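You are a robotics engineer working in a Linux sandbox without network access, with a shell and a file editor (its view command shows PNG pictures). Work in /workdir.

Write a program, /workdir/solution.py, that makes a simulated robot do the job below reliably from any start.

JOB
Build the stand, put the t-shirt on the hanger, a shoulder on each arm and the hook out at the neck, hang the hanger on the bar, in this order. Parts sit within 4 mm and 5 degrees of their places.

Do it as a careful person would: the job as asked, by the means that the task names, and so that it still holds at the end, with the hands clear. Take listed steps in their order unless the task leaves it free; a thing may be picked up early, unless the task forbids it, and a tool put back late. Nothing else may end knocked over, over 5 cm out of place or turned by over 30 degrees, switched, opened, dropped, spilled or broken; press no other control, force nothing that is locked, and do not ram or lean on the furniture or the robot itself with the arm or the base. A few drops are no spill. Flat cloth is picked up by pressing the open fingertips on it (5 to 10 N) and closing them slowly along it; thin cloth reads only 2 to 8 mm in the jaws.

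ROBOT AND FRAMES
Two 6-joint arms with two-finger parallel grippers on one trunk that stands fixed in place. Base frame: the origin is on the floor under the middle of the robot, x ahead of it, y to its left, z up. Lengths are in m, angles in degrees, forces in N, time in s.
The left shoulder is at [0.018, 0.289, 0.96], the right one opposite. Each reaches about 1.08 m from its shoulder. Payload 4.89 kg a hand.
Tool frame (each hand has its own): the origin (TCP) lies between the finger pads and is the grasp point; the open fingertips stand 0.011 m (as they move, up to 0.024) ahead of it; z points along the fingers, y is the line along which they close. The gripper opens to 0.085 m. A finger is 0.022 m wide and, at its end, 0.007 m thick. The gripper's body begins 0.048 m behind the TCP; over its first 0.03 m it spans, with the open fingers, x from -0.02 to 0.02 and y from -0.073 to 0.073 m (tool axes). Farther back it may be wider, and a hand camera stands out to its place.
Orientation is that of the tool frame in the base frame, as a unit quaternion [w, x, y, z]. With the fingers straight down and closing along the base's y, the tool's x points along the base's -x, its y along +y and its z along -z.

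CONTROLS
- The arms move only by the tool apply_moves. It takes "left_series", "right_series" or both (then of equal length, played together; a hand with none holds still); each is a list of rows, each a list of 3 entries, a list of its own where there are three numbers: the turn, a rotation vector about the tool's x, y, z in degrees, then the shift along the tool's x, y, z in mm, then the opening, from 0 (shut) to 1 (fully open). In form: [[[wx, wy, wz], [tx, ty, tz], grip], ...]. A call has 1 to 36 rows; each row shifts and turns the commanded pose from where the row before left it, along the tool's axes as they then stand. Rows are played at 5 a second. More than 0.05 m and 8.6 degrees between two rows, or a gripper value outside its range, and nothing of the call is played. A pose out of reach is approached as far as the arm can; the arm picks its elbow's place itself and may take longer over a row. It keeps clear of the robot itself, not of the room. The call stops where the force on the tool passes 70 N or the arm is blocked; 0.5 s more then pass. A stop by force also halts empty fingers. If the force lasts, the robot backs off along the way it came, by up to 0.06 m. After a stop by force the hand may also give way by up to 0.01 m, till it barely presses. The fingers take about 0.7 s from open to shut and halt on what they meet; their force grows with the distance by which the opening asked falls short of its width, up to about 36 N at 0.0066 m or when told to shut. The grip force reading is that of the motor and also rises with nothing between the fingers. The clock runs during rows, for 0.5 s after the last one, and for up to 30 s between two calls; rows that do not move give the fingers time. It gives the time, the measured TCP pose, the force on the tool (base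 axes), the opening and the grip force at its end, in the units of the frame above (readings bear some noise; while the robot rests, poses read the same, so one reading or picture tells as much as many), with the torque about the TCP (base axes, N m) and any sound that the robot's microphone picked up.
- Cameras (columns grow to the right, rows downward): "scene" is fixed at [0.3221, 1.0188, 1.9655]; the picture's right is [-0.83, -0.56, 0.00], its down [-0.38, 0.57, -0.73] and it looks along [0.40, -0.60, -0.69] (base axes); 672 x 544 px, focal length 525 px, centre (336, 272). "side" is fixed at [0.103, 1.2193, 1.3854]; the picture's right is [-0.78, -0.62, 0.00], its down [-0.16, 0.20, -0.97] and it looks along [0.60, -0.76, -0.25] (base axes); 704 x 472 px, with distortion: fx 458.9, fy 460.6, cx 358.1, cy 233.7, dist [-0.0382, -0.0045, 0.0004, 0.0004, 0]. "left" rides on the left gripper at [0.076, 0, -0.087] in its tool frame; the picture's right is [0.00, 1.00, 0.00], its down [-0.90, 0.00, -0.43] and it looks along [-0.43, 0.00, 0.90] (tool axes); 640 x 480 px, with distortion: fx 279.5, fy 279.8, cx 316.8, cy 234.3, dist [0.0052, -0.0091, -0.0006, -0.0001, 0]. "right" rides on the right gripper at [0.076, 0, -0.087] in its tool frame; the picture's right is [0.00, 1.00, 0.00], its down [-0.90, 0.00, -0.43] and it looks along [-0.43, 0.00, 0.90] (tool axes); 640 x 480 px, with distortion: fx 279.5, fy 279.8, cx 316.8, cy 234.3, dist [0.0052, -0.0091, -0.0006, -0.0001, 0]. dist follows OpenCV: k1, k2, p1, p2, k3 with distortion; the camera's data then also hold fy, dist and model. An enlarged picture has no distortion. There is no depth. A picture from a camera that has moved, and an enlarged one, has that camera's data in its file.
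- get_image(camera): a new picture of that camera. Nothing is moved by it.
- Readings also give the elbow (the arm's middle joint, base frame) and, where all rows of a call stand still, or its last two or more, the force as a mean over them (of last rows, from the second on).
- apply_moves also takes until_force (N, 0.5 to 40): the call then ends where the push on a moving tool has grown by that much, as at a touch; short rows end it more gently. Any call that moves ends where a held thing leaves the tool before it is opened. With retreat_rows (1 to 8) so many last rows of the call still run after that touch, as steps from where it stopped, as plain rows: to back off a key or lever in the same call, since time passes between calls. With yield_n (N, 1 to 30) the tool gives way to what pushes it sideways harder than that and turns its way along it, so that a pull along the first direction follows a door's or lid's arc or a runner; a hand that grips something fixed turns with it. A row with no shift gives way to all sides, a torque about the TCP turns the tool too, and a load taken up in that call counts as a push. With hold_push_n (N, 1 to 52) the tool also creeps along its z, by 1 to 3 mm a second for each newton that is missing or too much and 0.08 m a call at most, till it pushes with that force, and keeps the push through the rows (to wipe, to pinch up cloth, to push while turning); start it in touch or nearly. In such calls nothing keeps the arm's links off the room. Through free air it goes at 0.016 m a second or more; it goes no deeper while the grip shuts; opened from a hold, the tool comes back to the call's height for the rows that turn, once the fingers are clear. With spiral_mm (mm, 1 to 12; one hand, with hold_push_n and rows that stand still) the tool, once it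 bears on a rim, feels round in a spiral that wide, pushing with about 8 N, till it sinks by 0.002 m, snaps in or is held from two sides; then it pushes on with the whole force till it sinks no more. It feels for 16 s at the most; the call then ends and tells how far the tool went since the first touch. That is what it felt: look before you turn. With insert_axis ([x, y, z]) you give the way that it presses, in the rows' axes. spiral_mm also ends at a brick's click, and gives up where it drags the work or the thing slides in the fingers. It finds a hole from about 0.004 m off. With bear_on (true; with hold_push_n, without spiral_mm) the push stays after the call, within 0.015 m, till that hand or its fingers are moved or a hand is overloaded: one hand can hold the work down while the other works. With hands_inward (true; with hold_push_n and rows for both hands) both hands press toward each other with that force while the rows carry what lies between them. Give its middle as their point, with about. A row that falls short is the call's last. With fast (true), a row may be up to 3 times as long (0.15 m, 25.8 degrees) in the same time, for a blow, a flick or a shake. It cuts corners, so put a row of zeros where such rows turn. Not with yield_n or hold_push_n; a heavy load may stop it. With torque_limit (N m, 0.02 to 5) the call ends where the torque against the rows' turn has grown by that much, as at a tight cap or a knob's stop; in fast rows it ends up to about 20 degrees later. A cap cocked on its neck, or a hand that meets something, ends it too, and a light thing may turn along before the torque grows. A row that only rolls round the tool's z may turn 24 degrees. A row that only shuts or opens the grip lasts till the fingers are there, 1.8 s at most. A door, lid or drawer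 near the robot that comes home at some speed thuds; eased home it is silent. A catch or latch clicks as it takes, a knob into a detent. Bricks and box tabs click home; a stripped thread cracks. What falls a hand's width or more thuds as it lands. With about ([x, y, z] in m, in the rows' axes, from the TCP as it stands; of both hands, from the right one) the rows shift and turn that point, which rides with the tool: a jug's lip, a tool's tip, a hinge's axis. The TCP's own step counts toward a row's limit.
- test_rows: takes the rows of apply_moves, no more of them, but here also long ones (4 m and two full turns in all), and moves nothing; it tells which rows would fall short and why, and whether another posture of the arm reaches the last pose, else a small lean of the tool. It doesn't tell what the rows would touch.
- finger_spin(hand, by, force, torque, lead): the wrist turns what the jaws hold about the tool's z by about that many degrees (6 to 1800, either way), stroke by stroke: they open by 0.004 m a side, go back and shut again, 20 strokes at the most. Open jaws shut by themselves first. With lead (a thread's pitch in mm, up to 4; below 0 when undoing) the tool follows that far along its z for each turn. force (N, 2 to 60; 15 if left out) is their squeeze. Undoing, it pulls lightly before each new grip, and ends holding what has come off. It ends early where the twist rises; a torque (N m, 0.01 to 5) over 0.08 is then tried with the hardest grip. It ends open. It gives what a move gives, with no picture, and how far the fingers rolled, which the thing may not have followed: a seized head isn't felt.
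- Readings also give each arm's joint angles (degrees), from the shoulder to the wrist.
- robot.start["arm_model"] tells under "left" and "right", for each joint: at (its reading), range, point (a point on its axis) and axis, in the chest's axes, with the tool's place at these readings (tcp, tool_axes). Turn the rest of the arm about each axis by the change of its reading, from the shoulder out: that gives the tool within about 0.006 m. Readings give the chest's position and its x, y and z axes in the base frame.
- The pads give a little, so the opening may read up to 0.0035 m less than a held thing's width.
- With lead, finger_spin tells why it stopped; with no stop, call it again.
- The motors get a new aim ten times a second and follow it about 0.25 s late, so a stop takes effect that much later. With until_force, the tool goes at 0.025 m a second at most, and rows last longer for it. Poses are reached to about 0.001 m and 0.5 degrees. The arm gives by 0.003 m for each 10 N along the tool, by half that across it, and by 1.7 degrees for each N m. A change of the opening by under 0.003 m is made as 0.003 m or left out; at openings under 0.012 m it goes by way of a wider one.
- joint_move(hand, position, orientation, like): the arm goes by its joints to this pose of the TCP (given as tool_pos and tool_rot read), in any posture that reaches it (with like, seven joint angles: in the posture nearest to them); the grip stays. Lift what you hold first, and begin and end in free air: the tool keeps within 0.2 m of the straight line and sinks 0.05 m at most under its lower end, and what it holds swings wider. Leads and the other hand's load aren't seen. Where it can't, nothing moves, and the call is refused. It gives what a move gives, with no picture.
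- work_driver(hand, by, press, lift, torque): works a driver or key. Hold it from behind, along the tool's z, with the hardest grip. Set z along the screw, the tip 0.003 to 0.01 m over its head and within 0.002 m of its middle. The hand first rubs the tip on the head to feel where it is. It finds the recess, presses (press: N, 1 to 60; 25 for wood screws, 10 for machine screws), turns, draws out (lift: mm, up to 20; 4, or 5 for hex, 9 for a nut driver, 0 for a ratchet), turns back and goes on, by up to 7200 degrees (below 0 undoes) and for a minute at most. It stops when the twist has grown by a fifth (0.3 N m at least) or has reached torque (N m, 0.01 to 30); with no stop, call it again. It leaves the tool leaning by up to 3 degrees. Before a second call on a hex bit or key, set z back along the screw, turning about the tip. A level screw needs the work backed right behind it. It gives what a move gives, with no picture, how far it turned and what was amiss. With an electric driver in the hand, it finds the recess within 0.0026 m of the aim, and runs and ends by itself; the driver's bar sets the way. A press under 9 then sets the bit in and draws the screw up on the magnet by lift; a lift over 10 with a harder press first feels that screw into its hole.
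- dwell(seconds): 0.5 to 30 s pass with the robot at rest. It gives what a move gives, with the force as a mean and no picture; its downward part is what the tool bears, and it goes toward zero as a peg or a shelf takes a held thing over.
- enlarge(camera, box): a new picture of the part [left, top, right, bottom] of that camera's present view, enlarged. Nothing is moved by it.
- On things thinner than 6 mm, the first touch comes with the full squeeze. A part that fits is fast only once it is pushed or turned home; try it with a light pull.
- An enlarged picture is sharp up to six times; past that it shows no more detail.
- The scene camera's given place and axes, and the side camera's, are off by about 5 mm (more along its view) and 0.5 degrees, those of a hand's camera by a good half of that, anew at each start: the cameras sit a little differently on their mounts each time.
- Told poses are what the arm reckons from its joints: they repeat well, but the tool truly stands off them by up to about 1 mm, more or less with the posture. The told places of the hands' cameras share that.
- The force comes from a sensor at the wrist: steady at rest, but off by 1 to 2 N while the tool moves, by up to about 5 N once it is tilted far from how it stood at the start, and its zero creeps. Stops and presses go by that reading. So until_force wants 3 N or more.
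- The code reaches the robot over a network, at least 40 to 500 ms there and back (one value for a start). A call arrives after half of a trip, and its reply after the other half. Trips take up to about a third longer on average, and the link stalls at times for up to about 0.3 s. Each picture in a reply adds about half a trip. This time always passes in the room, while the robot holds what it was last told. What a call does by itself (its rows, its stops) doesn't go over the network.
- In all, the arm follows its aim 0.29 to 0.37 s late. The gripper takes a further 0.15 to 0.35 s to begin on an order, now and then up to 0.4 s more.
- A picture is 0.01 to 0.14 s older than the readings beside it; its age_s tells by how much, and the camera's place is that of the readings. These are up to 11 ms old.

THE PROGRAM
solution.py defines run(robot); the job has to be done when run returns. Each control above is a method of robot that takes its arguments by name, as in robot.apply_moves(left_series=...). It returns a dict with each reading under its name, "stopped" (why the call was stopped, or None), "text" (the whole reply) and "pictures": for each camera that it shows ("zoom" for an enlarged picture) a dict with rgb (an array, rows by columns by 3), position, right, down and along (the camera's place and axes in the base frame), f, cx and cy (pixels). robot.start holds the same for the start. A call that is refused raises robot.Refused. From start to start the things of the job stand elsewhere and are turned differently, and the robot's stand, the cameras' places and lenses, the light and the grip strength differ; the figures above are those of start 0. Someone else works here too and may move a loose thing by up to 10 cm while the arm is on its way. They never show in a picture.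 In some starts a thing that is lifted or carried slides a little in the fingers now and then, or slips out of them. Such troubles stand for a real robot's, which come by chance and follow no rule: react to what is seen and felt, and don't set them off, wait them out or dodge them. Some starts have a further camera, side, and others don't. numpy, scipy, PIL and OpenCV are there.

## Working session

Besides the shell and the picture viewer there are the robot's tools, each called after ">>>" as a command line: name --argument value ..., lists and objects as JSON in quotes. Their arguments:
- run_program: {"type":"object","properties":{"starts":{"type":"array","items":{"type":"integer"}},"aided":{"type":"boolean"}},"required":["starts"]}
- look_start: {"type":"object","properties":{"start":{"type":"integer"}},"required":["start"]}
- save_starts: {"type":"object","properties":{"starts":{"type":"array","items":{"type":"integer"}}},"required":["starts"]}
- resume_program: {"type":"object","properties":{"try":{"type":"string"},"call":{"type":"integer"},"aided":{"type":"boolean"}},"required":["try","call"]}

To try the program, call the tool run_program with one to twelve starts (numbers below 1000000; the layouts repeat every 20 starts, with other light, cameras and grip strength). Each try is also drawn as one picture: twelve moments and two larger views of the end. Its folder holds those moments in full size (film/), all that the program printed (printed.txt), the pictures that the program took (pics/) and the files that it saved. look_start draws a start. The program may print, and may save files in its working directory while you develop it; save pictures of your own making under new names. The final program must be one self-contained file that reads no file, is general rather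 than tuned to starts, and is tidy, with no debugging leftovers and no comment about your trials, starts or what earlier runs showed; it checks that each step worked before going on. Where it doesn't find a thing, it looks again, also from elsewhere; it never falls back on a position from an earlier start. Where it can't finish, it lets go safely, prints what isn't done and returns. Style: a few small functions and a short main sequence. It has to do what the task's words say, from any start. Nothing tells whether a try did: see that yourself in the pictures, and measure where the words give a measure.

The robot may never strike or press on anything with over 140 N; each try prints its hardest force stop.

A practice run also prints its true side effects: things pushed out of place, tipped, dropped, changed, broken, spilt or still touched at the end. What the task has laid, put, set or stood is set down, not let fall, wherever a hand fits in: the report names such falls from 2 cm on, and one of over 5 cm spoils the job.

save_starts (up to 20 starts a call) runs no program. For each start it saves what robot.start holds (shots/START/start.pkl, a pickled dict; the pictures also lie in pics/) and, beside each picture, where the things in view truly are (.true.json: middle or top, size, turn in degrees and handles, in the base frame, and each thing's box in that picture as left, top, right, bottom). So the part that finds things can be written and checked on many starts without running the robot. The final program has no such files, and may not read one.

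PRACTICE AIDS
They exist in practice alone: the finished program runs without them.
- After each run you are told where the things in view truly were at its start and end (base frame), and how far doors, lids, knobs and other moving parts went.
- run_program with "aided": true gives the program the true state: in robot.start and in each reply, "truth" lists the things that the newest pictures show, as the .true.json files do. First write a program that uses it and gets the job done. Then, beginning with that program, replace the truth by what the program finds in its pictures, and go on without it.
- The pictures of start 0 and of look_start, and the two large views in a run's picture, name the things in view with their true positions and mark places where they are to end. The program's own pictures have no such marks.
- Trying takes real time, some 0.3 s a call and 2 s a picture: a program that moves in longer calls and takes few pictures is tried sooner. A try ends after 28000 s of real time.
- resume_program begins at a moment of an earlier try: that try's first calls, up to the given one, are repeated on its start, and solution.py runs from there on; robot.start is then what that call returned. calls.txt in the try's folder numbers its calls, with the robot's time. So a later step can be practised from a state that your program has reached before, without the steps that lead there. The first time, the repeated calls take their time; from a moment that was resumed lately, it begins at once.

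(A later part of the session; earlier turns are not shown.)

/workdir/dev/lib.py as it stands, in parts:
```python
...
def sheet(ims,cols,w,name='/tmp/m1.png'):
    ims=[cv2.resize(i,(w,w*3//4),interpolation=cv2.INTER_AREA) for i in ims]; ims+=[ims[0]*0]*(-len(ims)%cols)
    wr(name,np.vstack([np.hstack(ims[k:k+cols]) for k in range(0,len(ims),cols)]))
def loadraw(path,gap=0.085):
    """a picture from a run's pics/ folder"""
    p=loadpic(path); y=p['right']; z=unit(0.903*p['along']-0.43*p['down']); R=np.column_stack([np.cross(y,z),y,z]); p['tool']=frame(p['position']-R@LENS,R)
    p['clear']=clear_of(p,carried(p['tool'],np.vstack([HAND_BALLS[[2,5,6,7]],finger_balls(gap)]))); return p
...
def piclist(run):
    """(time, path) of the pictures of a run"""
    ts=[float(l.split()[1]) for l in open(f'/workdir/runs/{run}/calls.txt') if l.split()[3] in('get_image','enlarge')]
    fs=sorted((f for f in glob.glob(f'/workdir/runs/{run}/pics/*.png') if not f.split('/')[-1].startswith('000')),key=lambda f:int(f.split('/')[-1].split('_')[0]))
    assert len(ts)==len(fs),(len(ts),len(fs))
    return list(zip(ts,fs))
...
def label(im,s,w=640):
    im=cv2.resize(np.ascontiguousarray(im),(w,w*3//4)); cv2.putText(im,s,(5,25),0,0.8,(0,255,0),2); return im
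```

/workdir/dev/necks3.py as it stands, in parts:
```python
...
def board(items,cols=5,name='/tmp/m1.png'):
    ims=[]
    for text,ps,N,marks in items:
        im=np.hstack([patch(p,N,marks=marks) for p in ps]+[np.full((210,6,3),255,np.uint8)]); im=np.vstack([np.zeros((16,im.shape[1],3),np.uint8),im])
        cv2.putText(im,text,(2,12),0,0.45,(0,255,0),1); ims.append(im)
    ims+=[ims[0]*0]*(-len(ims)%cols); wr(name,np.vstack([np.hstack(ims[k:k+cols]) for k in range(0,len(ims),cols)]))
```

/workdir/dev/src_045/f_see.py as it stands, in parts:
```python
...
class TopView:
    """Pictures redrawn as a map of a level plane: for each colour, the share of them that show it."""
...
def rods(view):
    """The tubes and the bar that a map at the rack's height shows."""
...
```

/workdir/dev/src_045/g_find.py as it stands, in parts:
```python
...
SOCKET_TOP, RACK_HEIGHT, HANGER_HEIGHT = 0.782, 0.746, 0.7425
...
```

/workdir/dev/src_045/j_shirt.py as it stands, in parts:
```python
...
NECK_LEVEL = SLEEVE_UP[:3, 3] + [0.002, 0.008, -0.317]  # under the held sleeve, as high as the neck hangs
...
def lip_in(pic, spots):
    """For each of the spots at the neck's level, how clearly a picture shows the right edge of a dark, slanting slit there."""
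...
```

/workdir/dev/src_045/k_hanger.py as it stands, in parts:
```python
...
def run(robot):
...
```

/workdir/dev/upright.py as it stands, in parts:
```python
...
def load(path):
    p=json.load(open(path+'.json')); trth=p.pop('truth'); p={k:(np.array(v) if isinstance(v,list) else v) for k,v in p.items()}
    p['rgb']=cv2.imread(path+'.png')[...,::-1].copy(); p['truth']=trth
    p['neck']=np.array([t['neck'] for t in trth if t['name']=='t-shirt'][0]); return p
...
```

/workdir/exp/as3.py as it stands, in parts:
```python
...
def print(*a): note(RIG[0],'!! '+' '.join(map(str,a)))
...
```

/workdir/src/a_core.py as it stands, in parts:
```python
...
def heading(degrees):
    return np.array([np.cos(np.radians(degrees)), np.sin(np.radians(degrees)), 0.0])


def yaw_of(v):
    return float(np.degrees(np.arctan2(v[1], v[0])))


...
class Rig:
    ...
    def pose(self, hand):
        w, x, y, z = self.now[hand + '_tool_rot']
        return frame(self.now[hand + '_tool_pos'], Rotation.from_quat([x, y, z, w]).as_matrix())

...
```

>>> run_program --starts '[362,364,365,367,368,369,370,371,372,374,375,380]'

```text
start 362: the program ran to its end; ended at 1353 s after 481 calls; force stops 0; side effects: none; picture: runs/045_start362/film.png
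truly, at the start (base frame, m): rail base middle [0.882, -0.073, 0.751], turned -90.0 degrees; steel tube middle [0.805, -0.381, 0.746], turned -87.0 degrees; steel tube middle [0.809, -0.465, 0.746], turned -87.0 degrees; tube joiner middle [0.645, 0.21, 0.758], turned -97.0 degrees; side hook middle [0.748, 0.222, 0.731], turned 15.0 degrees; post head middle [0.697, -0.27, 0.756], turned 82.0 degrees; steel tube middle [0.807, -0.423, 0.746], turned -87.0 degrees; steel tube middle [0.811, -0.507, 0.746], turned -87.0 degrees; tube joiner middle [0.678, -0.11, 0.758], turned -131.0 degrees; side hook middle [0.686, -0.001, 0.731], turned -130.0 degrees; post head middle [0.703, -0.16, 0.756], turned 147.0 degrees; top bar middle [0.814, -0.548, 0.746], turned 3.0 degrees; end knob middle [0.597, 0.116, 0.732], turned -60.0 degrees; end knob middle [0.824, 0.264, 0.732], turned 96.0 degrees; t-shirt middle [0.729, 0.39, 0.755], its own corners (two of the hem, then the upper outer ends) [[0.696, 0.373, 0.734], [0.662, 0.402, 0.721], [0.707, 0.345, 0.721], [0.642, 0.457, 0.721]], the middle of its top edge [0.771, 0.405, 0.722], 15% lying open; hanger middle [1.046, 0.401, 0.742], turned -88.0 degrees
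truly, at the end (base frame, m): rail base middle [0.882, -0.073, 0.751], turned -90.0 degrees; steel tube middle [0.88, 0.127, 0.899], turned -34.0 degrees; steel tube middle [0.881, 0.126, 1.24], turned -22.0 degrees; tube joiner middle [0.881, 0.127, 1.07], turned -94.0 degrees; side hook middle [0.884, -0.299, 1.117], turned -89.0 degrees; post head middle [0.881, 0.125, 1.409], turned 124.0 degrees; steel tube middle [0.883, -0.274, 0.899], turned -91.0 degrees; steel tube middle [0.883, -0.275, 1.24], turned -89.0 degrees; tube joiner middle [0.883, -0.274, 1.07], turned -146.0 degrees; side hook middle [0.881, 0.152, 1.118], turned 90.0 degrees; post head middle [0.882, -0.275, 1.409], turned 128.0 degrees; top bar middle [0.881, -0.075, 1.424], turned 90.0 degrees; end knob middle [0.881, -0.275, 1.448], turned -170.0 degrees; end knob middle [0.881, 0.125, 1.448], turned 164.0 degrees; t-shirt middle [0.881, -0.076, 1.067], its own corners (two of the hem, then the upper outer ends) [[0.722, -0.098, 0.78], [1.036, -0.055, 0.783], [1.115, -0.027, 1.151], [0.654, -0.092, 1.15]], the middle of its top edge [0.883, -0.068, 1.314], 10% lying open; hanger middle [0.882, -0.074, 1.339], turned -173.0 degrees
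the job is done

start 364: the program ran to its end; ended at 1295 s after 478 calls; force stops 0; side effects: none; picture: runs/045_start364/film.png
truly, at the start (base frame, m): rail base middle [0.903, 0.053, 0.751], turned -89.0 degrees; steel tube middle [0.798, -0.306, 0.746], turned -73.0 degrees; steel tube middle [0.823, -0.387, 0.746], turned -73.0 degrees; tube joiner middle [0.692, 0.142, 0.758], turned -144.0 degrees; side hook middle [0.766, 0.363, 0.731], turned -19.0 degrees; post head middle [0.738, 0.077, 0.756], turned 136.0 degrees; steel tube middle [0.811, -0.346, 0.746], turned -73.0 degrees; steel tube middle [0.835, -0.427, 0.746], turned -73.0 degrees; tube joiner middle [0.628, -0.214, 0.758], turned 175.0 degrees; side hook middle [0.702, 0.224, 0.731], turned -145.0 degrees; post head middle [0.597, 0.065, 0.756], turned -86.0 degrees; top bar middle [0.847, -0.467, 0.746], turned 17.0 degrees; end knob middle [0.613, 0.303, 0.732], turned -159.0 degrees; end knob middle [0.607, 0.23, 0.732], turned 34.0 degrees; t-shirt middle [0.679, 0.49, 0.755], its own corners (two of the hem, then the upper outer ends) [[0.646, 0.473, 0.734], [0.612, 0.502, 0.721], [0.657, 0.445, 0.721], [0.592, 0.557, 0.721]], the middle of its top edge [0.721, 0.505, 0.722], 15% lying open; hanger middle [1.018, 0.514, 0.742], turned -68.0 degrees
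truly, at the end (base frame, m): rail base middle [0.903, 0.053, 0.751], turned -89.0 degrees; steel tube middle [0.901, 0.253, 0.899], turned -25.0 degrees; steel tube middle [0.904, 0.253, 1.24], turned -11.0 degrees; tube joiner middle [0.902, 0.253, 1.07], turned -130.0 degrees; side hook middle [0.903, 0.278, 1.117], turned 90.0 degrees; post head middle [0.907, -0.148, 1.409], turned 112.0 degrees; steel tube middle [0.905, -0.147, 0.899], turned -81.0 degrees; steel tube middle [0.906, -0.148, 1.24], turned -81.0 degrees; tube joiner middle [0.905, -0.147, 1.07], turned 177.0 degrees; side hook middle [0.906, -0.173, 1.117], turned -89.0 degrees; post head middle [0.905, 0.253, 1.409], turned -67.0 degrees; top bar middle [0.906, 0.052, 1.424], turned 90.0 degrees; end knob middle [0.905, 0.253, 1.448], turned 170.0 degrees; end knob middle [0.907, -0.148, 1.448], turned -164.0 degrees; t-shirt middle [0.905, 0.054, 1.067], its own corners (two of the hem, then the upper outer ends) [[0.755, -0.015, 0.781], [1.042, 0.124, 0.784], [1.11, 0.173, 1.149], [0.694, -0.025, 1.157]], the middle of its top edge [0.907, 0.061, 1.314], 11% lying open; hanger middle [0.905, 0.054, 1.339], turned -155.0 degrees
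the job is done

start 365: the program ran to its end; ended at 1301 s after 486 calls; force stops 0; side effects: none; picture: runs/045_start365/film.png
truly, at the start (base frame, m): rail base middle [0.908, -0.017, 0.751], turned -83.0 degrees; steel tube middle [0.872, -0.32, 0.746], turned -98.0 degrees; steel tube middle [0.861, -0.403, 0.746], turned -98.0 degrees; tube joiner middle [0.694, 0.034, 0.758], turned 9.0 degrees; side hook middle [0.615, 0.236, 0.731], turned -180.0 degrees; post head middle [0.614, -0.2, 0.756], turned 49.0 degrees; steel tube middle [0.867, -0.361, 0.746], turned -98.0 degrees; steel tube middle [0.856, -0.444, 0.746], turned -98.0 degrees; tube joiner middle [0.613, -0.261, 0.758], turned -115.0 degrees; side hook middle [0.623, 0.055, 0.731], turned -76.0 degrees; post head middle [0.714, -0.09, 0.756], turned 58.0 degrees; top bar middle [0.85, -0.486, 0.746], turned -8.0 degrees; end knob middle [0.699, -0.149, 0.732], turned -68.0 degrees; end knob middle [0.773, 0.318, 0.732], turned 126.0 degrees; t-shirt middle [0.679, 0.44, 0.755], its own corners (two of the hem, then the upper outer ends) [[0.646, 0.423, 0.734], [0.612, 0.452, 0.721], [0.657, 0.395, 0.721], [0.592, 0.507, 0.721]], the middle of its top edge [0.721, 0.455, 0.722], 15% lying open; hanger middle [0.959, 0.437, 0.742], turned -82.0 degrees
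truly, at the end (base frame, m): rail base middle [0.908, -0.017, 0.751], turned -83.0 degrees; steel tube middle [0.885, 0.182, 0.899], turned -29.0 degrees; steel tube middle [0.885, 0.182, 1.24], turned -12.0 degrees; tube joiner middle [0.886, 0.182, 1.07], turned 27.0 degrees; side hook middle [0.935, -0.24, 1.117], turned -84.0 degrees; post head middle [0.886, 0.182, 1.409], turned 88.0 degrees; steel tube middle [0.932, -0.215, 0.899], turned -87.0 degrees; steel tube middle [0.933, -0.216, 1.24], turned -86.0 degrees; tube joiner middle [0.932, -0.215, 1.07], turned -119.0 degrees; side hook middle [0.884, 0.207, 1.117], turned 94.0 degrees; post head middle [0.933, -0.216, 1.409], turned 37.0 degrees; top bar middle [0.91, -0.017, 1.424], turned 97.0 degrees; end knob middle [0.933, -0.216, 1.448], turned -168.0 degrees; end knob middle [0.886, 0.182, 1.448], turned 167.0 degrees; t-shirt middle [0.91, -0.018, 1.069], its own corners (two of the hem, then the upper outer ends) [[0.793, -0.091, 0.79], [1.049, 0.022, 0.782], [1.131, 0.053, 1.145], [0.704, -0.107, 1.155]], the middle of its top edge [0.914, -0.008, 1.312], 12% lying open; hanger middle [0.91, -0.017, 1.339], turned -167.0 degrees
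the right hand missed the hook; trying again
the job is done

start 367: the program ran to its end; ended at 1348 s after 451 calls; force stops 0; side effects: none; picture: runs/045_start367/film.png
truly, at the start (base frame, m): rail base middle [0.906, -0.087, 0.751], turned -91.0 degrees; steel tube middle [0.848, -0.406, 0.746], turned -72.0 degrees; steel tube middle [0.875, -0.486, 0.746], turned -72.0 degrees; tube joiner middle [0.691, -0.111, 0.758], turned 82.0 degrees; side hook middle [0.691, 0.234, 0.731], turned 100.0 degrees; post head middle [0.629, 0.164, 0.756], turned 148.0 degrees; steel tube middle [0.861, -0.446, 0.746], turned -72.0 degrees; steel tube middle [0.888, -0.525, 0.746], turned -72.0 degrees; tube joiner middle [0.634, -0.219, 0.758], turned 113.0 degrees; side hook middle [0.686, 0.077, 0.731], turned -143.0 degrees; post head middle [0.677, 0.006, 0.756], turned 97.0 degrees; top bar middle [0.901, -0.565, 0.746], turned 18.0 degrees; end knob middle [0.826, 0.212, 0.732], turned 62.0 degrees; end knob middle [0.635, -0.288, 0.732], turned -77.0 degrees; t-shirt middle [0.729, 0.39, 0.755], its own corners (two of the hem, then the upper outer ends) [[0.696, 0.373, 0.734], [0.662, 0.402, 0.721], [0.707, 0.345, 0.721], [0.642, 0.457, 0.721]], the middle of its top edge [0.771, 0.405, 0.722], 15% lying open; hanger middle [0.991, 0.378, 0.742], turned -88.0 degrees
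truly, at the end (base frame, m): rail base middle [0.906, -0.087, 0.751], turned -91.0 degrees; steel tube middle [0.91, 0.113, 0.899], turned -33.0 degrees; steel tube middle [0.911, 0.114, 1.24], turned -22.0 degrees; tube joiner middle [0.911, 0.113, 1.07], turned 102.0 degrees; side hook middle [0.901, -0.313, 1.117], turned -92.0 degrees; post head middle [0.901, -0.289, 1.409], turned 112.0 degrees; steel tube middle [0.901, -0.287, 0.899], turned -92.0 degrees; steel tube middle [0.901, -0.288, 1.24], turned 110.0 degrees; tube joiner middle [0.902, -0.288, 1.07], turned 103.0 degrees; side hook middle [0.91, 0.139, 1.117], turned 93.0 degrees; post head middle [0.912, 0.115, 1.409], turned 113.0 degrees; top bar middle [0.901, -0.565, 0.746], turned 18.0 degrees; end knob middle [0.826, 0.212, 0.732], turned 62.0 degrees; end knob middle [0.635, -0.288, 0.732], turned -77.0 degrees; t-shirt middle [0.729, 0.39, 0.755], its own corners (two of the hem, then the upper outer ends) [[0.696, 0.373, 0.734], [0.662, 0.402, 0.721], [0.707, 0.345, 0.721], [0.642, 0.457, 0.721]], the middle of its top edge [0.771, 0.405, 0.722], 15% lying open; hanger middle [0.991, 0.378, 0.742], turned -88.0 degrees
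no bar is to be had; trying again
no bar is to be had; trying again
no bar is to be had; trying again
no bar is to be had; trying again
no bar is to be had; trying again
no bar is to be had; not done: build the stand, put the shirt on the hanger, hang the hanger on the bar, set the loaded stand true

start 368: the program ran to its end; ended at 1557 s after 564 calls; force stops 0; side effects: none; picture: runs/045_start368/film.png
truly, at the start (base frame, m): rail base middle [0.899, -0.039, 0.751], turned -92.0 degrees; steel tube middle [0.849, -0.319, 0.746], turned -97.0 degrees; steel tube middle [0.839, -0.402, 0.746], turned -97.0 degrees; tube joiner middle [0.58, -0.116, 0.758], turned -146.0 degrees; side hook middle [0.777, 0.262, 0.731], turned 169.0 degrees; post head middle [0.672, -0.109, 0.756], turned -125.0 degrees; steel tube middle [0.844, -0.361, 0.746], turned -97.0 degrees; steel tube middle [0.834, -0.444, 0.746], turned -97.0 degrees; tube joiner middle [0.592, -0.259, 0.758], turned 116.0 degrees; side hook middle [0.665, 0.106, 0.731], turned -63.0 degrees; post head middle [0.643, -0.234, 0.756], turned -7.0 degrees; top bar middle [0.829, -0.486, 0.746], turned -7.0 degrees; end knob middle [0.785, 0.353, 0.732], turned 167.0 degrees; end knob middle [0.674, 0.238, 0.732], turned -50.0 degrees; t-shirt middle [0.679, 0.44, 0.755], its own corners (two of the hem, then the upper outer ends) [[0.646, 0.423, 0.734], [0.612, 0.452, 0.721], [0.657, 0.395, 0.721], [0.592, 0.507, 0.721]], the middle of its top edge [0.721, 0.455, 0.722], 15% lying open; hanger middle [0.974, 0.439, 0.742], turned -93.0 degrees
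truly, at the end (base frame, m): rail base middle [0.899, -0.039, 0.751], turned -92.0 degrees; steel tube middle [0.905, 0.161, 0.899], turned -35.0 degrees; steel tube middle [0.906, 0.161, 1.24], turned -20.0 degrees; tube joiner middle [0.905, 0.161, 1.07], turned -120.0 degrees; side hook middle [0.893, -0.265, 1.117], turned -92.0 degrees; post head middle [0.894, -0.239, 1.409], turned -144.0 degrees; steel tube middle [0.894, -0.239, 0.899], turned -88.0 degrees; steel tube middle [0.894, -0.239, 1.24], turned -87.0 degrees; tube joiner middle [0.894, -0.239, 1.07], turned 113.0 degrees; side hook middle [0.907, 0.186, 1.117], turned 86.0 degrees; post head middle [0.907, 0.161, 1.409], turned 35.0 degrees; top bar middle [0.9, -0.039, 1.424], turned 88.0 degrees; end knob middle [0.907, 0.161, 1.448], turned 166.0 degrees; end knob middle [0.894, -0.239, 1.448], turned -167.0 degrees; t-shirt middle [0.901, -0.039, 1.067], its own corners (two of the hem, then the upper outer ends) [[0.74, -0.056, 0.779], [1.057, -0.026, 0.785], [1.137, 0.002, 1.157], [0.655, -0.051, 1.152]], the middle of its top edge [0.899, -0.032, 1.314], 11% lying open; hanger middle [0.901, -0.037, 1.339], turned -176.0 degrees
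the job is done

start 369: the program ran to its end; ended at 2994 s after 1241 calls; force stops 0; side effects: none; picture: runs/045_start369/film.png
truly, at the start (base frame, m): rail base middle [0.915, -0.058, 0.751], turned -87.0 degrees; steel tube middle [0.836, -0.399, 0.746], turned -99.0 degrees; steel tube middle [0.822, -0.482, 0.746], turned -99.0 degrees; tube joiner middle [0.628, -0.267, 0.758], turned -98.0 degrees; side hook middle [0.639, 0.267, 0.731], turned -156.0 degrees; post head middle [0.633, 0.117, 0.756], turned -66.0 degrees; steel tube middle [0.829, -0.441, 0.746], turned -99.0 degrees; steel tube middle [0.816, -0.524, 0.746], turned -99.0 degrees; tube joiner middle [0.624, -0.132, 0.758], turned -156.0 degrees; side hook middle [0.717, 0.074, 0.731], turned 11.0 degrees; post head middle [0.615, -0.041, 0.756], turned -31.0 degrees; top bar middle [0.809, -0.565, 0.746], turned -9.0 degrees; end knob middle [0.694, -0.057, 0.732], turned -77.0 degrees; end knob middle [0.699, -0.193, 0.732], turned 98.0 degrees; t-shirt middle [0.729, 0.39, 0.755], its own corners (two of the hem, then the upper outer ends) [[0.696, 0.373, 0.734], [0.662, 0.402, 0.721], [0.707, 0.345, 0.721], [0.642, 0.457, 0.721]], the middle of its top edge [0.771, 0.405, 0.722], 15% lying open; hanger middle [0.994, 0.387, 0.742], turned -105.0 degrees
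truly, at the end (base frame, m): rail base middle [0.915, -0.058, 0.751], turned -87.0 degrees; steel tube middle [0.904, 0.142, 0.899], turned -18.0 degrees; steel tube middle [0.905, 0.142, 1.24], turned -26.0 degrees; tube joiner middle [0.925, -0.258, 1.07], turned -102.0 degrees; side hook middle [0.927, -0.283, 1.117], turned -87.0 degrees; post head middle [0.926, -0.258, 1.409], turned -101.0 degrees; steel tube middle [0.925, -0.258, 0.899], turned -89.0 degrees; steel tube middle [0.926, -0.258, 1.24], turned -90.0 degrees; tube joiner middle [0.904, 0.142, 1.07], turned -130.0 degrees; side hook middle [0.903, 0.167, 1.117], turned 94.0 degrees; post head middle [0.904, 0.142, 1.409], turned -14.0 degrees; top bar middle [0.915, -0.058, 1.424], turned 93.0 degrees; end knob middle [0.904, 0.142, 1.448], turned 161.0 degrees; end knob middle [0.926, -0.258, 1.448], turned -171.0 degrees; t-shirt middle [0.77, 0.126, 0.74], its own corners (two of the hem, then the upper outer ends) [[0.647, -0.016, 0.724], [0.857, 0.034, 0.722], [0.763, 0.147, 0.724], [0.664, 0.282, 0.738]], the middle of its top edge [0.76, 0.302, 0.721], 34% lying open; hanger middle [0.994, 0.384, 0.742], turned -101.0 degrees
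the right hand missed the collar; trying again
the neck is not in sight; trying again
the neck is not in sight; trying again
the neck is not in sight; trying again
the neck is not in sight; trying again
the neck is not in sight; trying again
the neck is not in sight; trying again
the hanger does not go into the shirt; trying again
the neck is not in sight; trying again
the neck is not in sight; trying again
the neck is not in sight; trying again
the hanger does not go into the shirt; not done: put the shirt on the hanger, hang the hanger on the bar, set the loaded stand true

start 370: the program ran to its end; ended at 1076 s after 459 calls; force stops 0; side effects: none; picture: runs/045_start370/film.png
truly, at the start (base frame, m): rail base middle [0.913, -0.038, 0.751], turned -94.0 degrees; steel tube middle [0.789, -0.389, 0.746], turned -86.0 degrees; steel tube middle [0.796, -0.473, 0.746], turned -86.0 degrees; tube joiner middle [0.566, -0.222, 0.758], turned -100.0 degrees; side hook middle [0.654, 0.189, 0.731], turned 110.0 degrees; post head middle [0.604, -0.005, 0.756], turned -42.0 degrees; steel tube middle [0.792, -0.431, 0.746], turned -86.0 degrees; steel tube middle [0.799, -0.515, 0.746], turned -86.0 degrees; tube joiner middle [0.672, -0.149, 0.758], turned 15.0 degrees; side hook middle [0.722, 0.036, 0.731], turned -66.0 degrees; post head middle [0.649, -0.308, 0.756], turned 75.0 degrees; top bar middle [0.802, -0.556, 0.746], turned 4.0 degrees; end knob middle [0.735, 0.206, 0.732], turned 78.0 degrees; end knob middle [0.621, 0.059, 0.732], turned -176.0 degrees; t-shirt middle [0.679, 0.39, 0.755], its own corners (two of the hem, then the upper outer ends) [[0.646, 0.373, 0.734], [0.612, 0.402, 0.721], [0.657, 0.345,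 0.721], [0.592, 0.457, 0.721]], the middle of its top edge [0.721, 0.405, 0.722], 15% lying open; hanger middle [0.997, 0.413, 0.742], turned -96.0 degrees
truly, at the end (base frame, m): rail base middle [0.913, -0.038, 0.751], turned -94.0 degrees; steel tube middle [0.928, 0.161, 0.899], turned -31.0 degrees; steel tube middle [0.931, 0.161, 1.24], turned -17.0 degrees; tube joiner middle [0.898, -0.238, 1.07], turned -108.0 degrees; side hook middle [0.932, 0.186, 1.117], turned 84.0 degrees; post head middle [0.898, -0.238, 1.409], turned -60.0 degrees; steel tube middle [0.898, -0.238, 0.899], turned -89.0 degrees; steel tube middle [0.898, -0.238, 1.24], turned -88.0 degrees; tube joiner middle [0.929, 0.161, 1.07], turned 41.0 degrees; side hook middle [0.895, -0.263, 1.117], turned -96.0 degrees; post head middle [0.933, 0.162, 1.409], turned 117.0 degrees; top bar middle [0.915, -0.038, 1.424], turned 85.0 degrees; end knob middle [0.933, 0.162, 1.448], turned 163.0 degrees; end knob middle [0.899, -0.238, 1.448], turned -166.0 degrees; t-shirt middle [0.915, -0.038, 1.068], its own corners (two of the hem, then the upper outer ends) [[0.75, -0.05, 0.783], [1.074, -0.01, 0.785], [1.135, 0.014, 1.149], [0.673, -0.036, 1.163]], the middle of its top edge [0.92, -0.031, 1.317], 11% lying open; hanger middle [0.913, -0.037, 1.339], turned -178.0 degrees
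the job is done

start 371: the program ran to its end; ended at 1173 s after 510 calls; force stops 0; side effects: none; picture: runs/045_start371/film.png
truly, at the start (base frame, m): rail base middle [0.901, -0.022, 0.751], turned -84.0 degrees; steel tube middle [0.722, -0.319, 0.746], turned -95.0 degrees; steel tube middle [0.714, -0.403, 0.746], turned -95.0 degrees; tube joiner middle [0.579, -0.046, 0.758], turned 108.0 degrees; side hook middle [0.661, 0.289, 0.731], turned -171.0 degrees; post head middle [0.693, 0.211, 0.756], turned 38.0 degrees; steel tube middle [0.718, -0.361, 0.746], turned -95.0 degrees; steel tube middle [0.71, -0.445, 0.746], turned -95.0 degrees; tube joiner middle [0.602, -0.229, 0.758], turned 92.0 degrees; side hook middle [0.688, 0.061, 0.731], turned 152.0 degrees; post head middle [0.602, 0.065, 0.756], turned 39.0 degrees; top bar middle [0.706, -0.486, 0.746], turned -5.0 degrees; end knob middle [0.708, -0.043, 0.732], turned -41.0 degrees; end knob middle [0.599, -0.147, 0.732], turned -152.0 degrees; t-shirt middle [0.679, 0.44, 0.755], its own corners (two of the hem, then the upper outer ends) [[0.646, 0.423, 0.734], [0.612, 0.452, 0.721], [0.657, 0.395, 0.721], [0.592, 0.507, 0.721]], the middle of its top edge [0.721, 0.455, 0.722], 15% lying open; hanger middle [0.92, 0.479, 0.742], turned -98.0 degrees
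truly, at the end (base frame, m): rail base middle [0.901, -0.022, 0.751], turned -84.0 degrees; steel tube middle [0.878, 0.177, 0.899], turned 83.0 degrees; steel tube middle [0.876, 0.177, 1.24], turned -16.0 degrees; tube joiner middle [0.878, 0.177, 1.07], turned 135.0 degrees; side hook middle [0.925, -0.246, 1.118], turned -84.0 degrees; post head middle [0.917, -0.221, 1.409], turned -7.0 degrees; steel tube middle [0.923, -0.221, 0.899], turned -126.0 degrees; steel tube middle [0.92, -0.221, 1.24], turned -87.0 degrees; tube joiner middle [0.922, -0.221, 1.07], turned 127.0 degrees; side hook middle [0.875, 0.202, 1.117], turned 97.0 degrees; post head middle [0.873, 0.177, 1.409], turned 50.0 degrees; top bar middle [0.895, -0.022, 1.424], turned 96.0 degrees; end knob middle [0.917, -0.221, 1.448], turned -168.0 degrees; end knob middle [0.873, 0.177, 1.448], turned 164.0 degrees; t-shirt middle [0.896, -0.02, 1.067], its own corners (two of the hem, then the upper outer ends) [[0.74, -0.071, 0.785], [1.044, 0.004, 0.779], [1.073, 0.076, 1.144], [0.674, -0.037, 1.159]], the middle of its top edge [0.902, -0.012, 1.315], 11% lying open; hanger middle [0.896, -0.019, 1.339], turned -167.0 degrees
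the left hand did not get there: stopped in row 15 (left hand): the held thing left the tool; the commanded pose is now the measured one; trying again
the job is done

start 372: the program ran to its end; ended at 1996 s after 711 calls; force stops 0; side effects: none; picture: runs/045_start372/film.png
truly, at the start (base frame, m): rail base middle [0.888, 0.003, 0.751], turned -86.0 degrees; steel tube middle [0.799, -0.341, 0.746], turned -98.0 degrees; steel tube middle [0.787, -0.424, 0.746], turned -98.0 degrees; tube joiner middle [0.667, -0.083, 0.758], turned 2.0 degrees; side hook middle [0.581, 0.193, 0.731], turned 139.0 degrees; post head middle [0.707, 0.103, 0.756], turned -75.0 degrees; steel tube middle [0.793, -0.382, 0.746], turned -98.0 degrees; steel tube middle [0.78, -0.465, 0.746], turned -98.0 degrees; tube joiner middle [0.575, -0.275, 0.758], turned 94.0 degrees; side hook middle [0.624, 0.071, 0.731], turned -159.0 degrees; post head middle [0.625, -0.149, 0.756], turned -9.0 degrees; top bar middle [0.774, -0.507, 0.746], turned -8.0 degrees; end knob middle [0.726, 0.284, 0.732], turned -157.0 degrees; end knob middle [0.705, 0.003, 0.732], turned -31.0 degrees; t-shirt middle [0.679, 0.44, 0.755], its own corners (two of the hem, then the upper outer ends) [[0.646, 0.423, 0.734], [0.612, 0.452, 0.721], [0.657, 0.395, 0.721], [0.592, 0.507, 0.721]], the middle of its top edge [0.721, 0.455, 0.722], 15% lying open; hanger middle [1.012, 0.449, 0.742], turned -88.0 degrees
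truly, at the end (base frame, m): rail base middle [0.888, 0.003, 0.751], turned -86.0 degrees; steel tube middle [0.876, 0.203, 0.899], turned -29.0 degrees; steel tube middle [0.878, 0.204, 1.24], turned -12.0 degrees; tube joiner middle [0.876, 0.203, 1.07], turned 27.0 degrees; side hook middle [0.877, 0.229, 1.117], turned 90.0 degrees; post head middle [0.906, -0.195, 1.409], turned -103.0 degrees; steel tube middle [0.901, -0.196, 0.899], turned -85.0 degrees; steel tube middle [0.904, -0.196, 1.24], turned -91.0 degrees; tube joiner middle [0.902, -0.196, 1.07], turned 85.0 degrees; side hook middle [0.904, -0.221, 1.117], turned -85.0 degrees; post head middle [0.881, 0.205, 1.409], turned 21.0 degrees; top bar middle [0.894, 0.005, 1.424], turned 94.0 degrees; end knob middle [0.882, 0.205, 1.448], turned 166.0 degrees; end knob middle [0.907, -0.195, 1.448], turned -158.0 degrees; t-shirt middle [0.892, 0.004, 1.067], its own corners (two of the hem, then the upper outer ends) [[0.734, -0.037, 0.783], [1.042, 0.039, 0.78], [1.119, 0.074, 1.147], [0.676, -0.007, 1.156]], the middle of its top edge [0.897, 0.011, 1.314], 10% lying open; hanger middle [0.893, 0.005, 1.339], turned -169.0 degrees
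the right hand did not get there: stopped in row 6 (right hand): the held thing left the tool; the commanded pose is now the measured one; trying again
the right hand missed the hook; trying again
the posts or the hooks are not true; not done: set the loaded stand true

start 374: the program ran to its end; ended at 1170 s after 487 calls; force stops 0; side effects: none; picture: runs/045_start374/film.png
truly, at the start (base frame, m): rail base middle [0.897, 0.083, 0.751], turned -93.0 degrees; steel tube middle [0.862, -0.228, 0.746], turned -97.0 degrees; steel tube middle [0.852, -0.311, 0.746], turned -97.0 degrees; tube joiner middle [0.713, -0.129, 0.758], turned -115.0 degrees; side hook middle [0.645, 0.336, 0.731], turned 156.0 degrees; post head middle [0.65, -0.045, 0.756], turned 82.0 degrees; steel tube middle [0.857, -0.27, 0.746], turned -97.0 degrees; steel tube middle [0.847, -0.353, 0.746], turned -97.0 degrees; tube joiner middle [0.672, 0.272, 0.758], turned 73.0 degrees; side hook middle [0.648, 0.171, 0.731], turned -119.0 degrees; post head middle [0.631, 0.1, 0.756], turned -7.0 degrees; top bar middle [0.842, -0.395, 0.746], turned -7.0 degrees; end knob middle [0.673, 0.008, 0.732], turned 117.0 degrees; end knob middle [0.57, 0.166, 0.732], turned -84.0 degrees; t-shirt middle [0.679, 0.54, 0.755], its own corners (two of the hem, then the upper outer ends) [[0.646, 0.523, 0.734], [0.612, 0.552, 0.721], [0.657, 0.495, 0.721], [0.592, 0.607, 0.721]], the middle of its top edge [0.721, 0.555, 0.722], 15% lying open; hanger middle [0.969, 0.581, 0.742], turned -83.0 degrees
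truly, at the end (base frame, m): rail base middle [0.897, 0.083, 0.751], turned -93.0 degrees; steel tube middle [0.907, 0.282, 0.899], turned 89.0 degrees; steel tube middle [0.907, 0.283, 1.24], turned -13.0 degrees; tube joiner middle [0.888, -0.117, 1.07], turned -119.0 degrees; side hook middle [0.887, -0.143, 1.117], turned -92.0 degrees; post head middle [0.907, 0.283, 1.409], turned 110.0 degrees; steel tube middle [0.888, -0.117, 0.899], turned -82.0 degrees; steel tube middle [0.889, -0.118, 1.24], turned -81.0 degrees; tube joiner middle [0.907, 0.283, 1.07], turned 77.0 degrees; side hook middle [0.909, 0.308, 1.117], turned 87.0 degrees; post head middle [0.889, -0.118, 1.409], turned -31.0 degrees; top bar middle [0.898, 0.083, 1.424], turned 87.0 degrees; end knob middle [0.889, -0.118, 1.448], turned -168.0 degrees; end knob middle [0.908, 0.283, 1.448], turned 168.0 degrees; t-shirt middle [0.896, 0.043, 1.069], its own corners (two of the hem, then the upper outer ends) [[0.781, -0.043, 0.787], [1.029, 0.101, 0.783], [1.116, 0.139, 1.151], [0.672, -0.064, 1.161]], the middle of its top edge [0.899, 0.053, 1.312], 12% lying open; hanger middle [0.895, 0.043, 1.339], turned -160.0 degrees
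the right arm has no free way; trying again
the right arm has no free way; trying again
the job is done

start 375: the program ran to its end; ended at 1149 s after 463 calls; force stops 0; side effects: none; picture: runs/045_start375/film.png
truly, at the start (base frame, m): rail base middle [0.926, -0.033, 0.751], turned -89.0 degrees; steel tube middle [0.833, -0.377, 0.746], turned -109.0 degrees; steel tube middle [0.806, -0.457, 0.746], turned -109.0 degrees; tube joiner middle [0.626, -0.34, 0.758], turned 73.0 degrees; side hook middle [0.746, 0.07, 0.731], turned 81.0 degrees; post head middle [0.623, -0.11, 0.756], turned -22.0 degrees; steel tube middle [0.819, -0.417, 0.746], turned -109.0 degrees; steel tube middle [0.792, -0.496, 0.746], turned -109.0 degrees; tube joiner middle [0.597, 0.053, 0.758], turned -141.0 degrees; side hook middle [0.656, -0.019, 0.731], turned 55.0 degrees; post head middle [0.644, 0.219, 0.756], turned 25.0 degrees; top bar middle [0.778, -0.536, 0.746], turned -19.0 degrees; end knob middle [0.734, -0.114, 0.732], turned -14.0 degrees; end knob middle [0.585, 0.153, 0.732], turned -40.0 degrees; t-shirt middle [0.679, 0.39, 0.755], its own corners (two of the hem, then the upper outer ends) [[0.646, 0.373, 0.734], [0.612, 0.402, 0.721], [0.657, 0.345, 0.721], [0.592, 0.457, 0.721]], the middle of its top edge [0.721, 0.405, 0.722], 15% lying open; hanger middle [0.936, 0.423, 0.742], turned -82.0 degrees
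truly, at the end (base frame, m): rail base middle [0.926, -0.033, 0.751], turned -89.0 degrees; steel tube middle [0.921, 0.166, 0.899], turned -30.0 degrees; steel tube middle [0.922, 0.167, 1.24], turned -9.0 degrees; tube joiner middle [0.931, -0.233, 1.07], turned 78.0 degrees; side hook middle [0.932, -0.258, 1.117], turned -88.0 degrees; post head middle [0.922, 0.168, 1.409], turned 3.0 degrees; steel tube middle [0.931, -0.233, 0.899], turned -89.0 degrees; steel tube middle [0.931, -0.233, 1.24], turned -89.0 degrees; tube joiner middle [0.922, 0.167, 1.07], turned -125.0 degrees; side hook middle [0.921, 0.192, 1.117], turned 92.0 degrees; post head middle [0.93, -0.233, 1.409], turned -11.0 degrees; top bar middle [0.926, -0.033, 1.424], turned 91.0 degrees; end knob middle [0.93, -0.233, 1.448], turned -176.0 degrees; end knob middle [0.922, 0.168, 1.448], turned 161.0 degrees; t-shirt middle [0.926, -0.032, 1.067], its own corners (two of the hem, then the upper outer ends) [[0.767, -0.047, 0.781], [1.083, -0.01, 0.784], [1.154, 0.013, 1.15], [0.697, -0.042, 1.151]], the middle of its top edge [0.928, -0.026, 1.314], 10% lying open; hanger middle [0.925, -0.031, 1.339], turned -175.0 degrees
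the job is done

start 380: the program ran to its end; ended at 1309 s after 489 calls; force stops 0; side effects: none; picture: runs/045_start380/film.png
truly, at the start (base frame, m): rail base middle [0.857, 0.092, 0.751], turned -95.0 degrees; steel tube middle [0.738, -0.258, 0.746], turned -75.0 degrees; steel tube middle [0.761, -0.339, 0.746], turned -75.0 degrees; tube joiner middle [0.641, -0.144, 0.758], turned 121.0 degrees; side hook middle [0.751, 0.409, 0.731], turned 107.0 degrees; post head middle [0.58, 0.334, 0.756], turned -23.0 degrees; steel tube middle [0.75, -0.299, 0.746], turned -75.0 degrees; steel tube middle [0.772, -0.38, 0.746], turned -75.0 degrees; tube joiner middle [0.595, -0.09, 0.758], turned 6.0 degrees; side hook middle [0.598, 0.137, 0.731], turned -121.0 degrees; post head middle [0.575, 0.261, 0.756], turned 61.0 degrees; top bar middle [0.783, -0.42, 0.746], turned 15.0 degrees; end knob middle [0.626, 0.056, 0.732], turned 62.0 degrees; end knob middle [0.639, 0.269, 0.732], turned 76.0 degrees; t-shirt middle [0.629, 0.54, 0.755], its own corners (two of the hem, then the upper outer ends) [[0.596, 0.523, 0.734], [0.562, 0.552, 0.721], [0.607, 0.495, 0.721], [0.542, 0.607, 0.721]], the middle of its top edge [0.671, 0.555, 0.722], 15% lying open; hanger middle [0.955, 0.56, 0.742], turned -83.0 degrees
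truly, at the end (base frame, m): rail base middle [0.857, 0.092, 0.751], turned -96.0 degrees; steel tube middle [0.876, 0.291, 0.899], turned 91.0 degrees; steel tube middle [0.875, 0.291, 1.24], turned -11.0 degrees; tube joiner middle [0.838, -0.108, 1.07], turned 115.0 degrees; side hook middle [0.836, -0.133, 1.118], turned -95.0 degrees; post head middle [0.837, -0.108, 1.409], turned -62.0 degrees; steel tube middle [0.838, -0.107, 0.899], turned -81.0 degrees; steel tube middle [0.837, -0.108, 1.24], turned -81.0 degrees; tube joiner middle [0.876, 0.291, 1.07], turned 40.0 degrees; side hook middle [0.877, 0.316, 1.118], turned 85.0 degrees; post head middle [0.874, 0.29, 1.409], turned 70.0 degrees; top bar middle [0.855, 0.091, 1.424], turned 85.0 degrees; end knob middle [0.837, -0.108, 1.448], turned -156.0 degrees; end knob middle [0.874, 0.29, 1.448], turned 172.0 degrees; t-shirt middle [0.856, 0.091, 1.067], its own corners (two of the hem, then the upper outer ends) [[0.706, 0.031, 0.781], [1.005, 0.126, 0.782], [1.076, 0.164, 1.148], [0.634, 0.025, 1.153]], the middle of its top edge [0.856, 0.097, 1.315], 10% lying open; hanger middle [0.855, 0.091, 1.339], turned -160.0 degrees
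the job is done
```

```bash
cd /workdir && ls runs/045_start367 && ls runs/045_start367/pics | tail -30 | tr '\n' ' ' && sed -n '255,300p' runs/045_start367/calls.txt | cut -c1-150; cat dev/lib.py
```

```text
calls.txt
film
film.png
pics
printed.txt
solution.py
471_left.json 471_left.png 473_left.json 473_left.png 476_right.json 476_right.png 479_right.json 479_right.png 482_zoom.json 482_zoom.png 484_zoom.json 484_zoom.png 486_zoom.json 486_zoom.png 488_zoom.json 488_zoom.png 490_zoom.json 490_zoom.png 492_zoom.json 492_zoom.png 494_zoom.json 494_zoom.png 497_zoom.json 497_zoom.png 499_zoom.json 499_zoom.png 501_zoom.json 501_zoom.png 503_zoom.json 503_zoom.png 255 653.6 s apply_moves
256 656.1 s apply_moves
257 657.7 s apply_moves
258 659.1 s apply_moves
259 666.6 s apply_moves
260 666.8 s enlarge
261 675.1 s apply_moves
262 675.3 s enlarge
263 683.6 s apply_moves
264 683.8 s enlarge
265 692.2 s apply_moves
266 692.3 s enlarge
267 700.7 s apply_moves
268 700.9 s enlarge
269 709.3 s apply_moves
270 709.4 s enlarge
271 718.0 s apply_moves
272 718.1 s enlarge
273 726.5 s apply_moves
274 726.7 s enlarge
275 735.1 s apply_moves
276 735.2 s enlarge
277 743.8 s apply_moves
278 743.9 s enlarge
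279 752.2 s apply_moves
280 752.4 s enlarge
281 756.8 s apply_moves
282 760.9 s apply_moves
283 761.0 s get_image
284 764.2 s apply_moves
285 764.3 s get_image
286 766.2 s apply_moves
287 768.5 s apply_moves
288 768.7 s get_image
289 771.1 s apply_moves
290 771.3 s get_image
291 772.8 s apply_moves
292 781.9 s apply_moves
293 782.0 s enlarge
294 790.3 s apply_moves
295 790.4 s enlarge
296 798.8 s apply_moves
297 798.9 s enlarge
298 807.3 s apply_moves
299 807.4 s enlarge
300 815.8 s apply_moves
import glob
for f in sorted(glob.glob('/workdir/src/[a-y]_*.py')): exec(compile(open(f).read(),f,'exec'))
import json, pickle, os, sys, time
np.set_printoptions(precision=4,suppress=True,linewidth=180)
def loadpic(path):
    p=json.load(open(path[:-4]+'.json')); p={k:(np.array(v) if isinstance(v,list) else v) for k,v in p.items()}
    p['rgb']=cv2.imread(path)[...,::-1].copy(); return p
def wr(name,im,gamma=1):
    im=np.asarray(im)
    if im.dtype==bool: im=im*255
    if gamma!=1: im=255*(im/255.)**gamma
    im=np.clip(im,0,255).astype(np.uint8)
    cv2.imwrite(name,im[...,::-1] if im.ndim==3 else im)
def ortho(pic,centre,size,z,px=0.0005,yaw=0):
    """top view: image up = +x (rotated by yaw), image left = +y"""
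    nx,ny=int(size[0]/px),int(size[1]/px)
    i,j=np.mgrid[:nx,:ny]
    P=np.array([centre[0],centre[1],z])+((nx/2-i)*px)[...,None]*heading(yaw)+((ny/2-j)*px)[...,None]*heading(yaw+90)
    uv=project(pic,P).astype(np.float32)
    return cv2.remap(pic['rgb'],uv[...,0],uv[...,1],cv2.INTER_CUBIC)
def loadrun(path,hand=None):
    p=json.load(open(path[:-4]+'.json')); tr=p.pop('truth'); p={k:(np.array(v) if isinstance(v,list) else v) for k,v in p.items()}
    p['rgb']=cv2.imread(path)[...,::-1].copy(); p['truth']=tr
    k=int(np.argmin([np.linalg.norm(placed(T,LENS)-p['position']) for T in p['tools']])); p['tool']=p['tools'][k]; p['hand']=HANDS[k]
    p['clear']=clear_of(p,carried(p['tool'],np.vstack([HAND_BALLS[[2,5,6,7]],finger_balls(p.get('gaps',[0.085]*2)[k])]))); return p
def tr(p,name): return [t for t in p['truth'] if t['name']==name]
NAMES={'joiner':'tube joiner','hook':'side hook','head':'post head','knob':'end knob','tube':'steel tube','bar':'top bar'}
def alltruth(pics):
    return list({(t['name'],tuple(t['centre'])):t for p in pics for t in p['truth']}.values())
def overlay(p,T,solids,col=(0,255,0),im=None):
    im=(255*(p['rgb']/255.)**0.7).astype(np.uint8).copy() if im is None else im
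    for u in project(p,outline(p['position'],T,solids)[0]): cv2.circle(im,tuple(np.round(u).astype(int)),1,col,-1)
    return im
def sheet(ims,cols,w,name='/tmp/m1.png'):
    ims=[cv2.resize(i,(w,w*3//4),interpolation=cv2.INTER_AREA) for i in ims]; ims+=[ims[0]*0]*(-len(ims)%cols)
    wr(name,np.vstack([np.hstack(ims[k:k+cols]) for k in range(0,len(ims),cols)]))
def loadraw(path,gap=0.085):
    """a picture from a run's pics/ folder"""
    p=loadpic(path); y=p['right']; z=unit(0.903*p['along']-0.43*p['down']); R=np.column_stack([np.cross(y,z),y,z]); p['tool']=frame(p['position']-R@LENS,R)
    p['clear']=clear_of(p,carried(p['tool'],np.vstack([HAND_BALLS[[2,5,6,7]],finger_balls(gap)]))); return p
def loadfit(run,k):
    d=pickle.load(open(f'/workdir/runs/{run}/fit{k:03d}.pkl','rb')); p=d['pics'][0]; p['rgb']=cv2.imdecode(p['png'],1); p['truth']=d['truth']; return d,p
def piclist(run):
    """(time, path) of the pictures of a run"""
    ts=[float(l.split()[1]) for l in open(f'/workdir/runs/{run}/calls.txt') if l.split()[3] in('get_image','enlarge')]
    fs=sorted((f for f in glob.glob(f'/workdir/runs/{run}/pics/*.png') if not f.split('/')[-1].startswith('000')),key=lambda f:int(f.split('/')[-1].split('_')[0]))
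    assert len(ts)==len(fs),(len(ts),len(fs))
    return list(zip(ts,fs))
def picat(run,t): return min(piclist(run),key=lambda x:abs(x[0]-t))[1]
def label(im,s,w=640):
    im=cv2.resize(np.ascontiguousarray(im),(w,w*3//4)); cv2.putText(im,s,(5,25),0,0.8,(0,255,0),2); return im
```

```bash
cd /workdir && cat > /tmp/a1.py <<'EOF'
exec(open('dev/lib.py').read())
L=[(t,f) for t,f in piclist('045_start367') if 660<t<800 and 'zoom' in f]
ims=[]
for t,f in L[:6]:
    p=loadraw(f); spot=np.array([0.901,-0.565])
    r=rods(TopView([p],[*spot,RACK_HEIGHT],(0.33,0.33),0.002))
    print(t,f[-12:],p['position'],p['along'],[(q.kind,q.middle.round(3),round(yaw_of(q.pose[:3,0])),round(q.score,2)) for q in r])
    ims.append(label(p['rgb'],f'{t}'))
sheet(ims[:4],2,600)
EOF
python3 /tmp/a1.py
```

```text
666.8 305_zoom.png [ 0.8979 -0.5649  1.1072] [-0.073   0.2212 -0.9725] [('bar', array([ 0.9  , -0.564,  0.746]), 19, np.float64(0.91)), ('bar', array([ 0.564, -0.633,  0.728]), -90, np.float64(0.64))]
675.3 308_zoom.png [ 0.5642 -0.6365  1.0898] [-0.2329  0.0022 -0.9725] []
683.8 310_zoom.png [ 0.9001 -0.5662  1.1037] [-0.0764  0.2212 -0.9722] [('bar', array([ 0.9  , -0.564,  0.746]), 19, np.float64(0.92)), ('bar', array([ 0.564, -0.637,  0.728]), -90, np.float64(0.75))]
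692.3 312_zoom.png [ 0.5636 -0.6375  1.0884] [-0.2316  0.0039 -0.9728] []
700.9 314_zoom.png [ 0.8995 -0.5624  1.1047] [-0.0766  0.2192 -0.9727] [('bar', array([ 0.9  , -0.564,  0.746]), 19, np.float64(0.91)), ('bar', array([ 0.564, -0.635,  0.728]), -90, np.float64(0.68))]
709.4 316_zoom.png [ 0.5622 -0.6345  1.0896] [-0.2289 -0.001  -0.9734] []
```

View /tmp/m1.png

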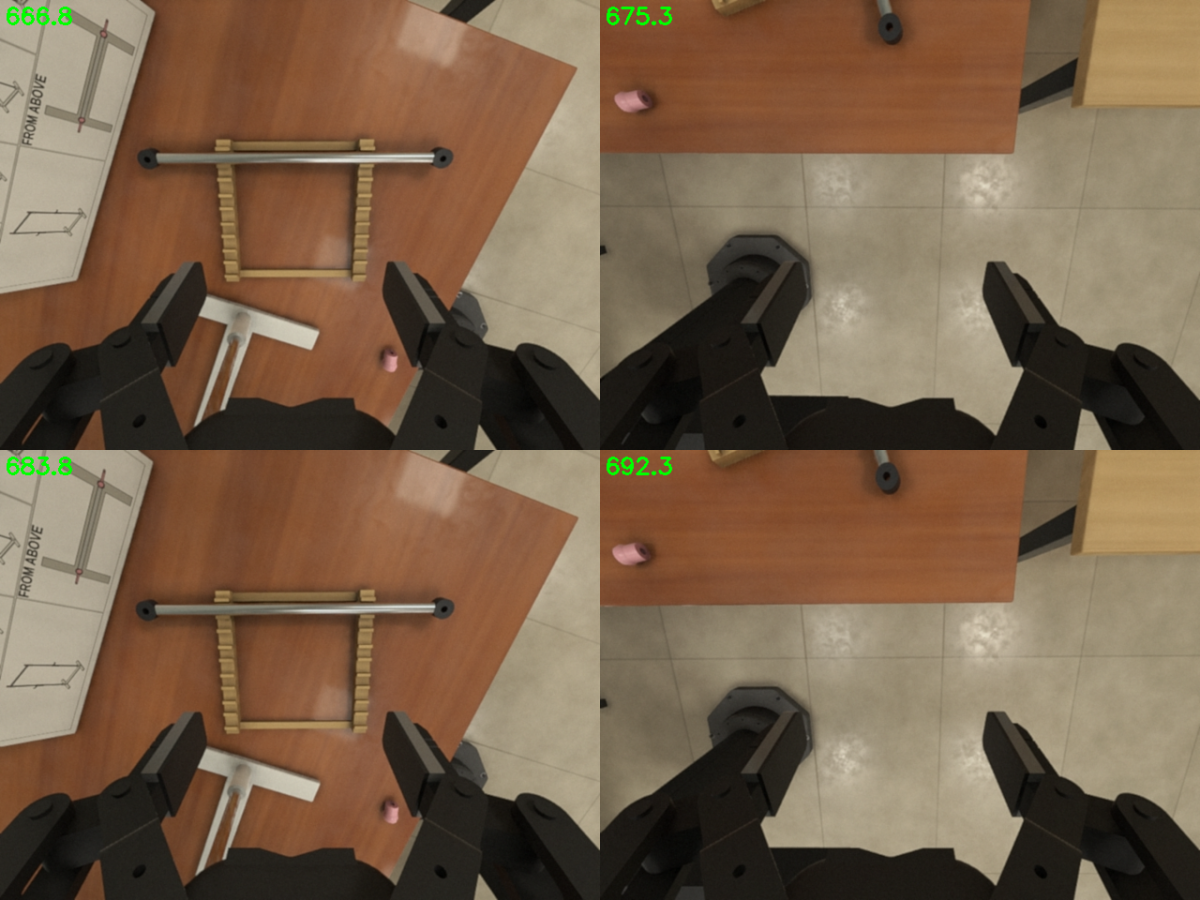

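```bash
cd /workdir && cat > /tmp/a2.py <<'EOF'
exec(open('dev/necks3.py').read())
def raw_triples(run):
    L=[(t,f) for t,f in piclist(run) if f.endswith('right.png')]
    ps=[]
    for t,f in L:
        j=json.load(open(f[:-4]+'.json'))
        if abs(j['position'][2]-NECK_LEVEL[2])<0.004 and abs(j['along'][2])<0.05: p=loadraw(f); p['t']=t; ps.append(p)
    return [(f"{run[-3:]} {ps[k]['t']:.0f}",ps[k:k+3]) for k in range(0,len(ps)-2,3)]
S=NECK_LEVEL + np.array([radius * heading(yaw) for radius in np.arange(0.03, 0.105, 0.001) for yaw in range(-170, -10)])
items=[]
for d in sorted(glob.glob('runs/045_start*')):
    for name,ps in raw_triples(d[5:])[:6]:
        sc=np.array([lip_in(p,S) for p in ps]); b=sc.sum(0).argmax(); N=S[b]
        txt=f"{name} az {yaw_of(N-NECK_LEVEL):.0f} r {np.linalg.norm(N-NECK_LEVEL)*1000:.0f} {sc[:,b].round(2)}"; print(txt)
        items.append((txt,ps,N,()))
board(items,4)
EOF
python3 /tmp/a2.py
```

```text
362 1087 az -96 r 58 [0.81 0.65 1.09]
364 1055 az -71 r 50 [0.64 0.76 0.96]
364 1073 az -61 r 53 [0.65 0.89 1.03]
365 1044 az -66 r 60 [1.   1.11 1.24]
368 1082 az -16 r 46 [1.1  0.   0.05]
368 1094 az -52 r 51 [0.97 1.01 1.22]
369 1186 az -115 r 55 [0.33 0.52 0.75]
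369 1198 az -92 r 59 [0.7  0.77 1.12]
369 1217 az -93 r 52 [0.86 0.93 0.01]
369 1235 az -91 r 50 [0.9  0.9  0.04]
369 1254 az -99 r 52 [ 0.84  0.47 -0.  ]
369 1318 az -29 r 32 [0.16 0.01 0.  ]
370 903 az -50 r 58 [ 1.11  1.14 -0.  ]
370 912 az -64 r 54 [0.88 0.98 1.19]
371 977 az -105 r 59 [0.29 1.03 1.05]
372 1302 az -94 r 57 [1.03 0.92 0.75]
372 1321 az -89 r 55 [1.07 1.   0.77]
374 1018 az -70 r 53 [1.09 0.96 1.01]
375 955 az -54 r 49 [0.44 0.73 0.17]
375 965 az -66 r 47 [0.57 0.6  0.84]
380 1026 az -84 r 51 [0.38 0.32 0.7 ]
380 1042 az -76 r 48 [0.3  0.34 0.6 ]
```

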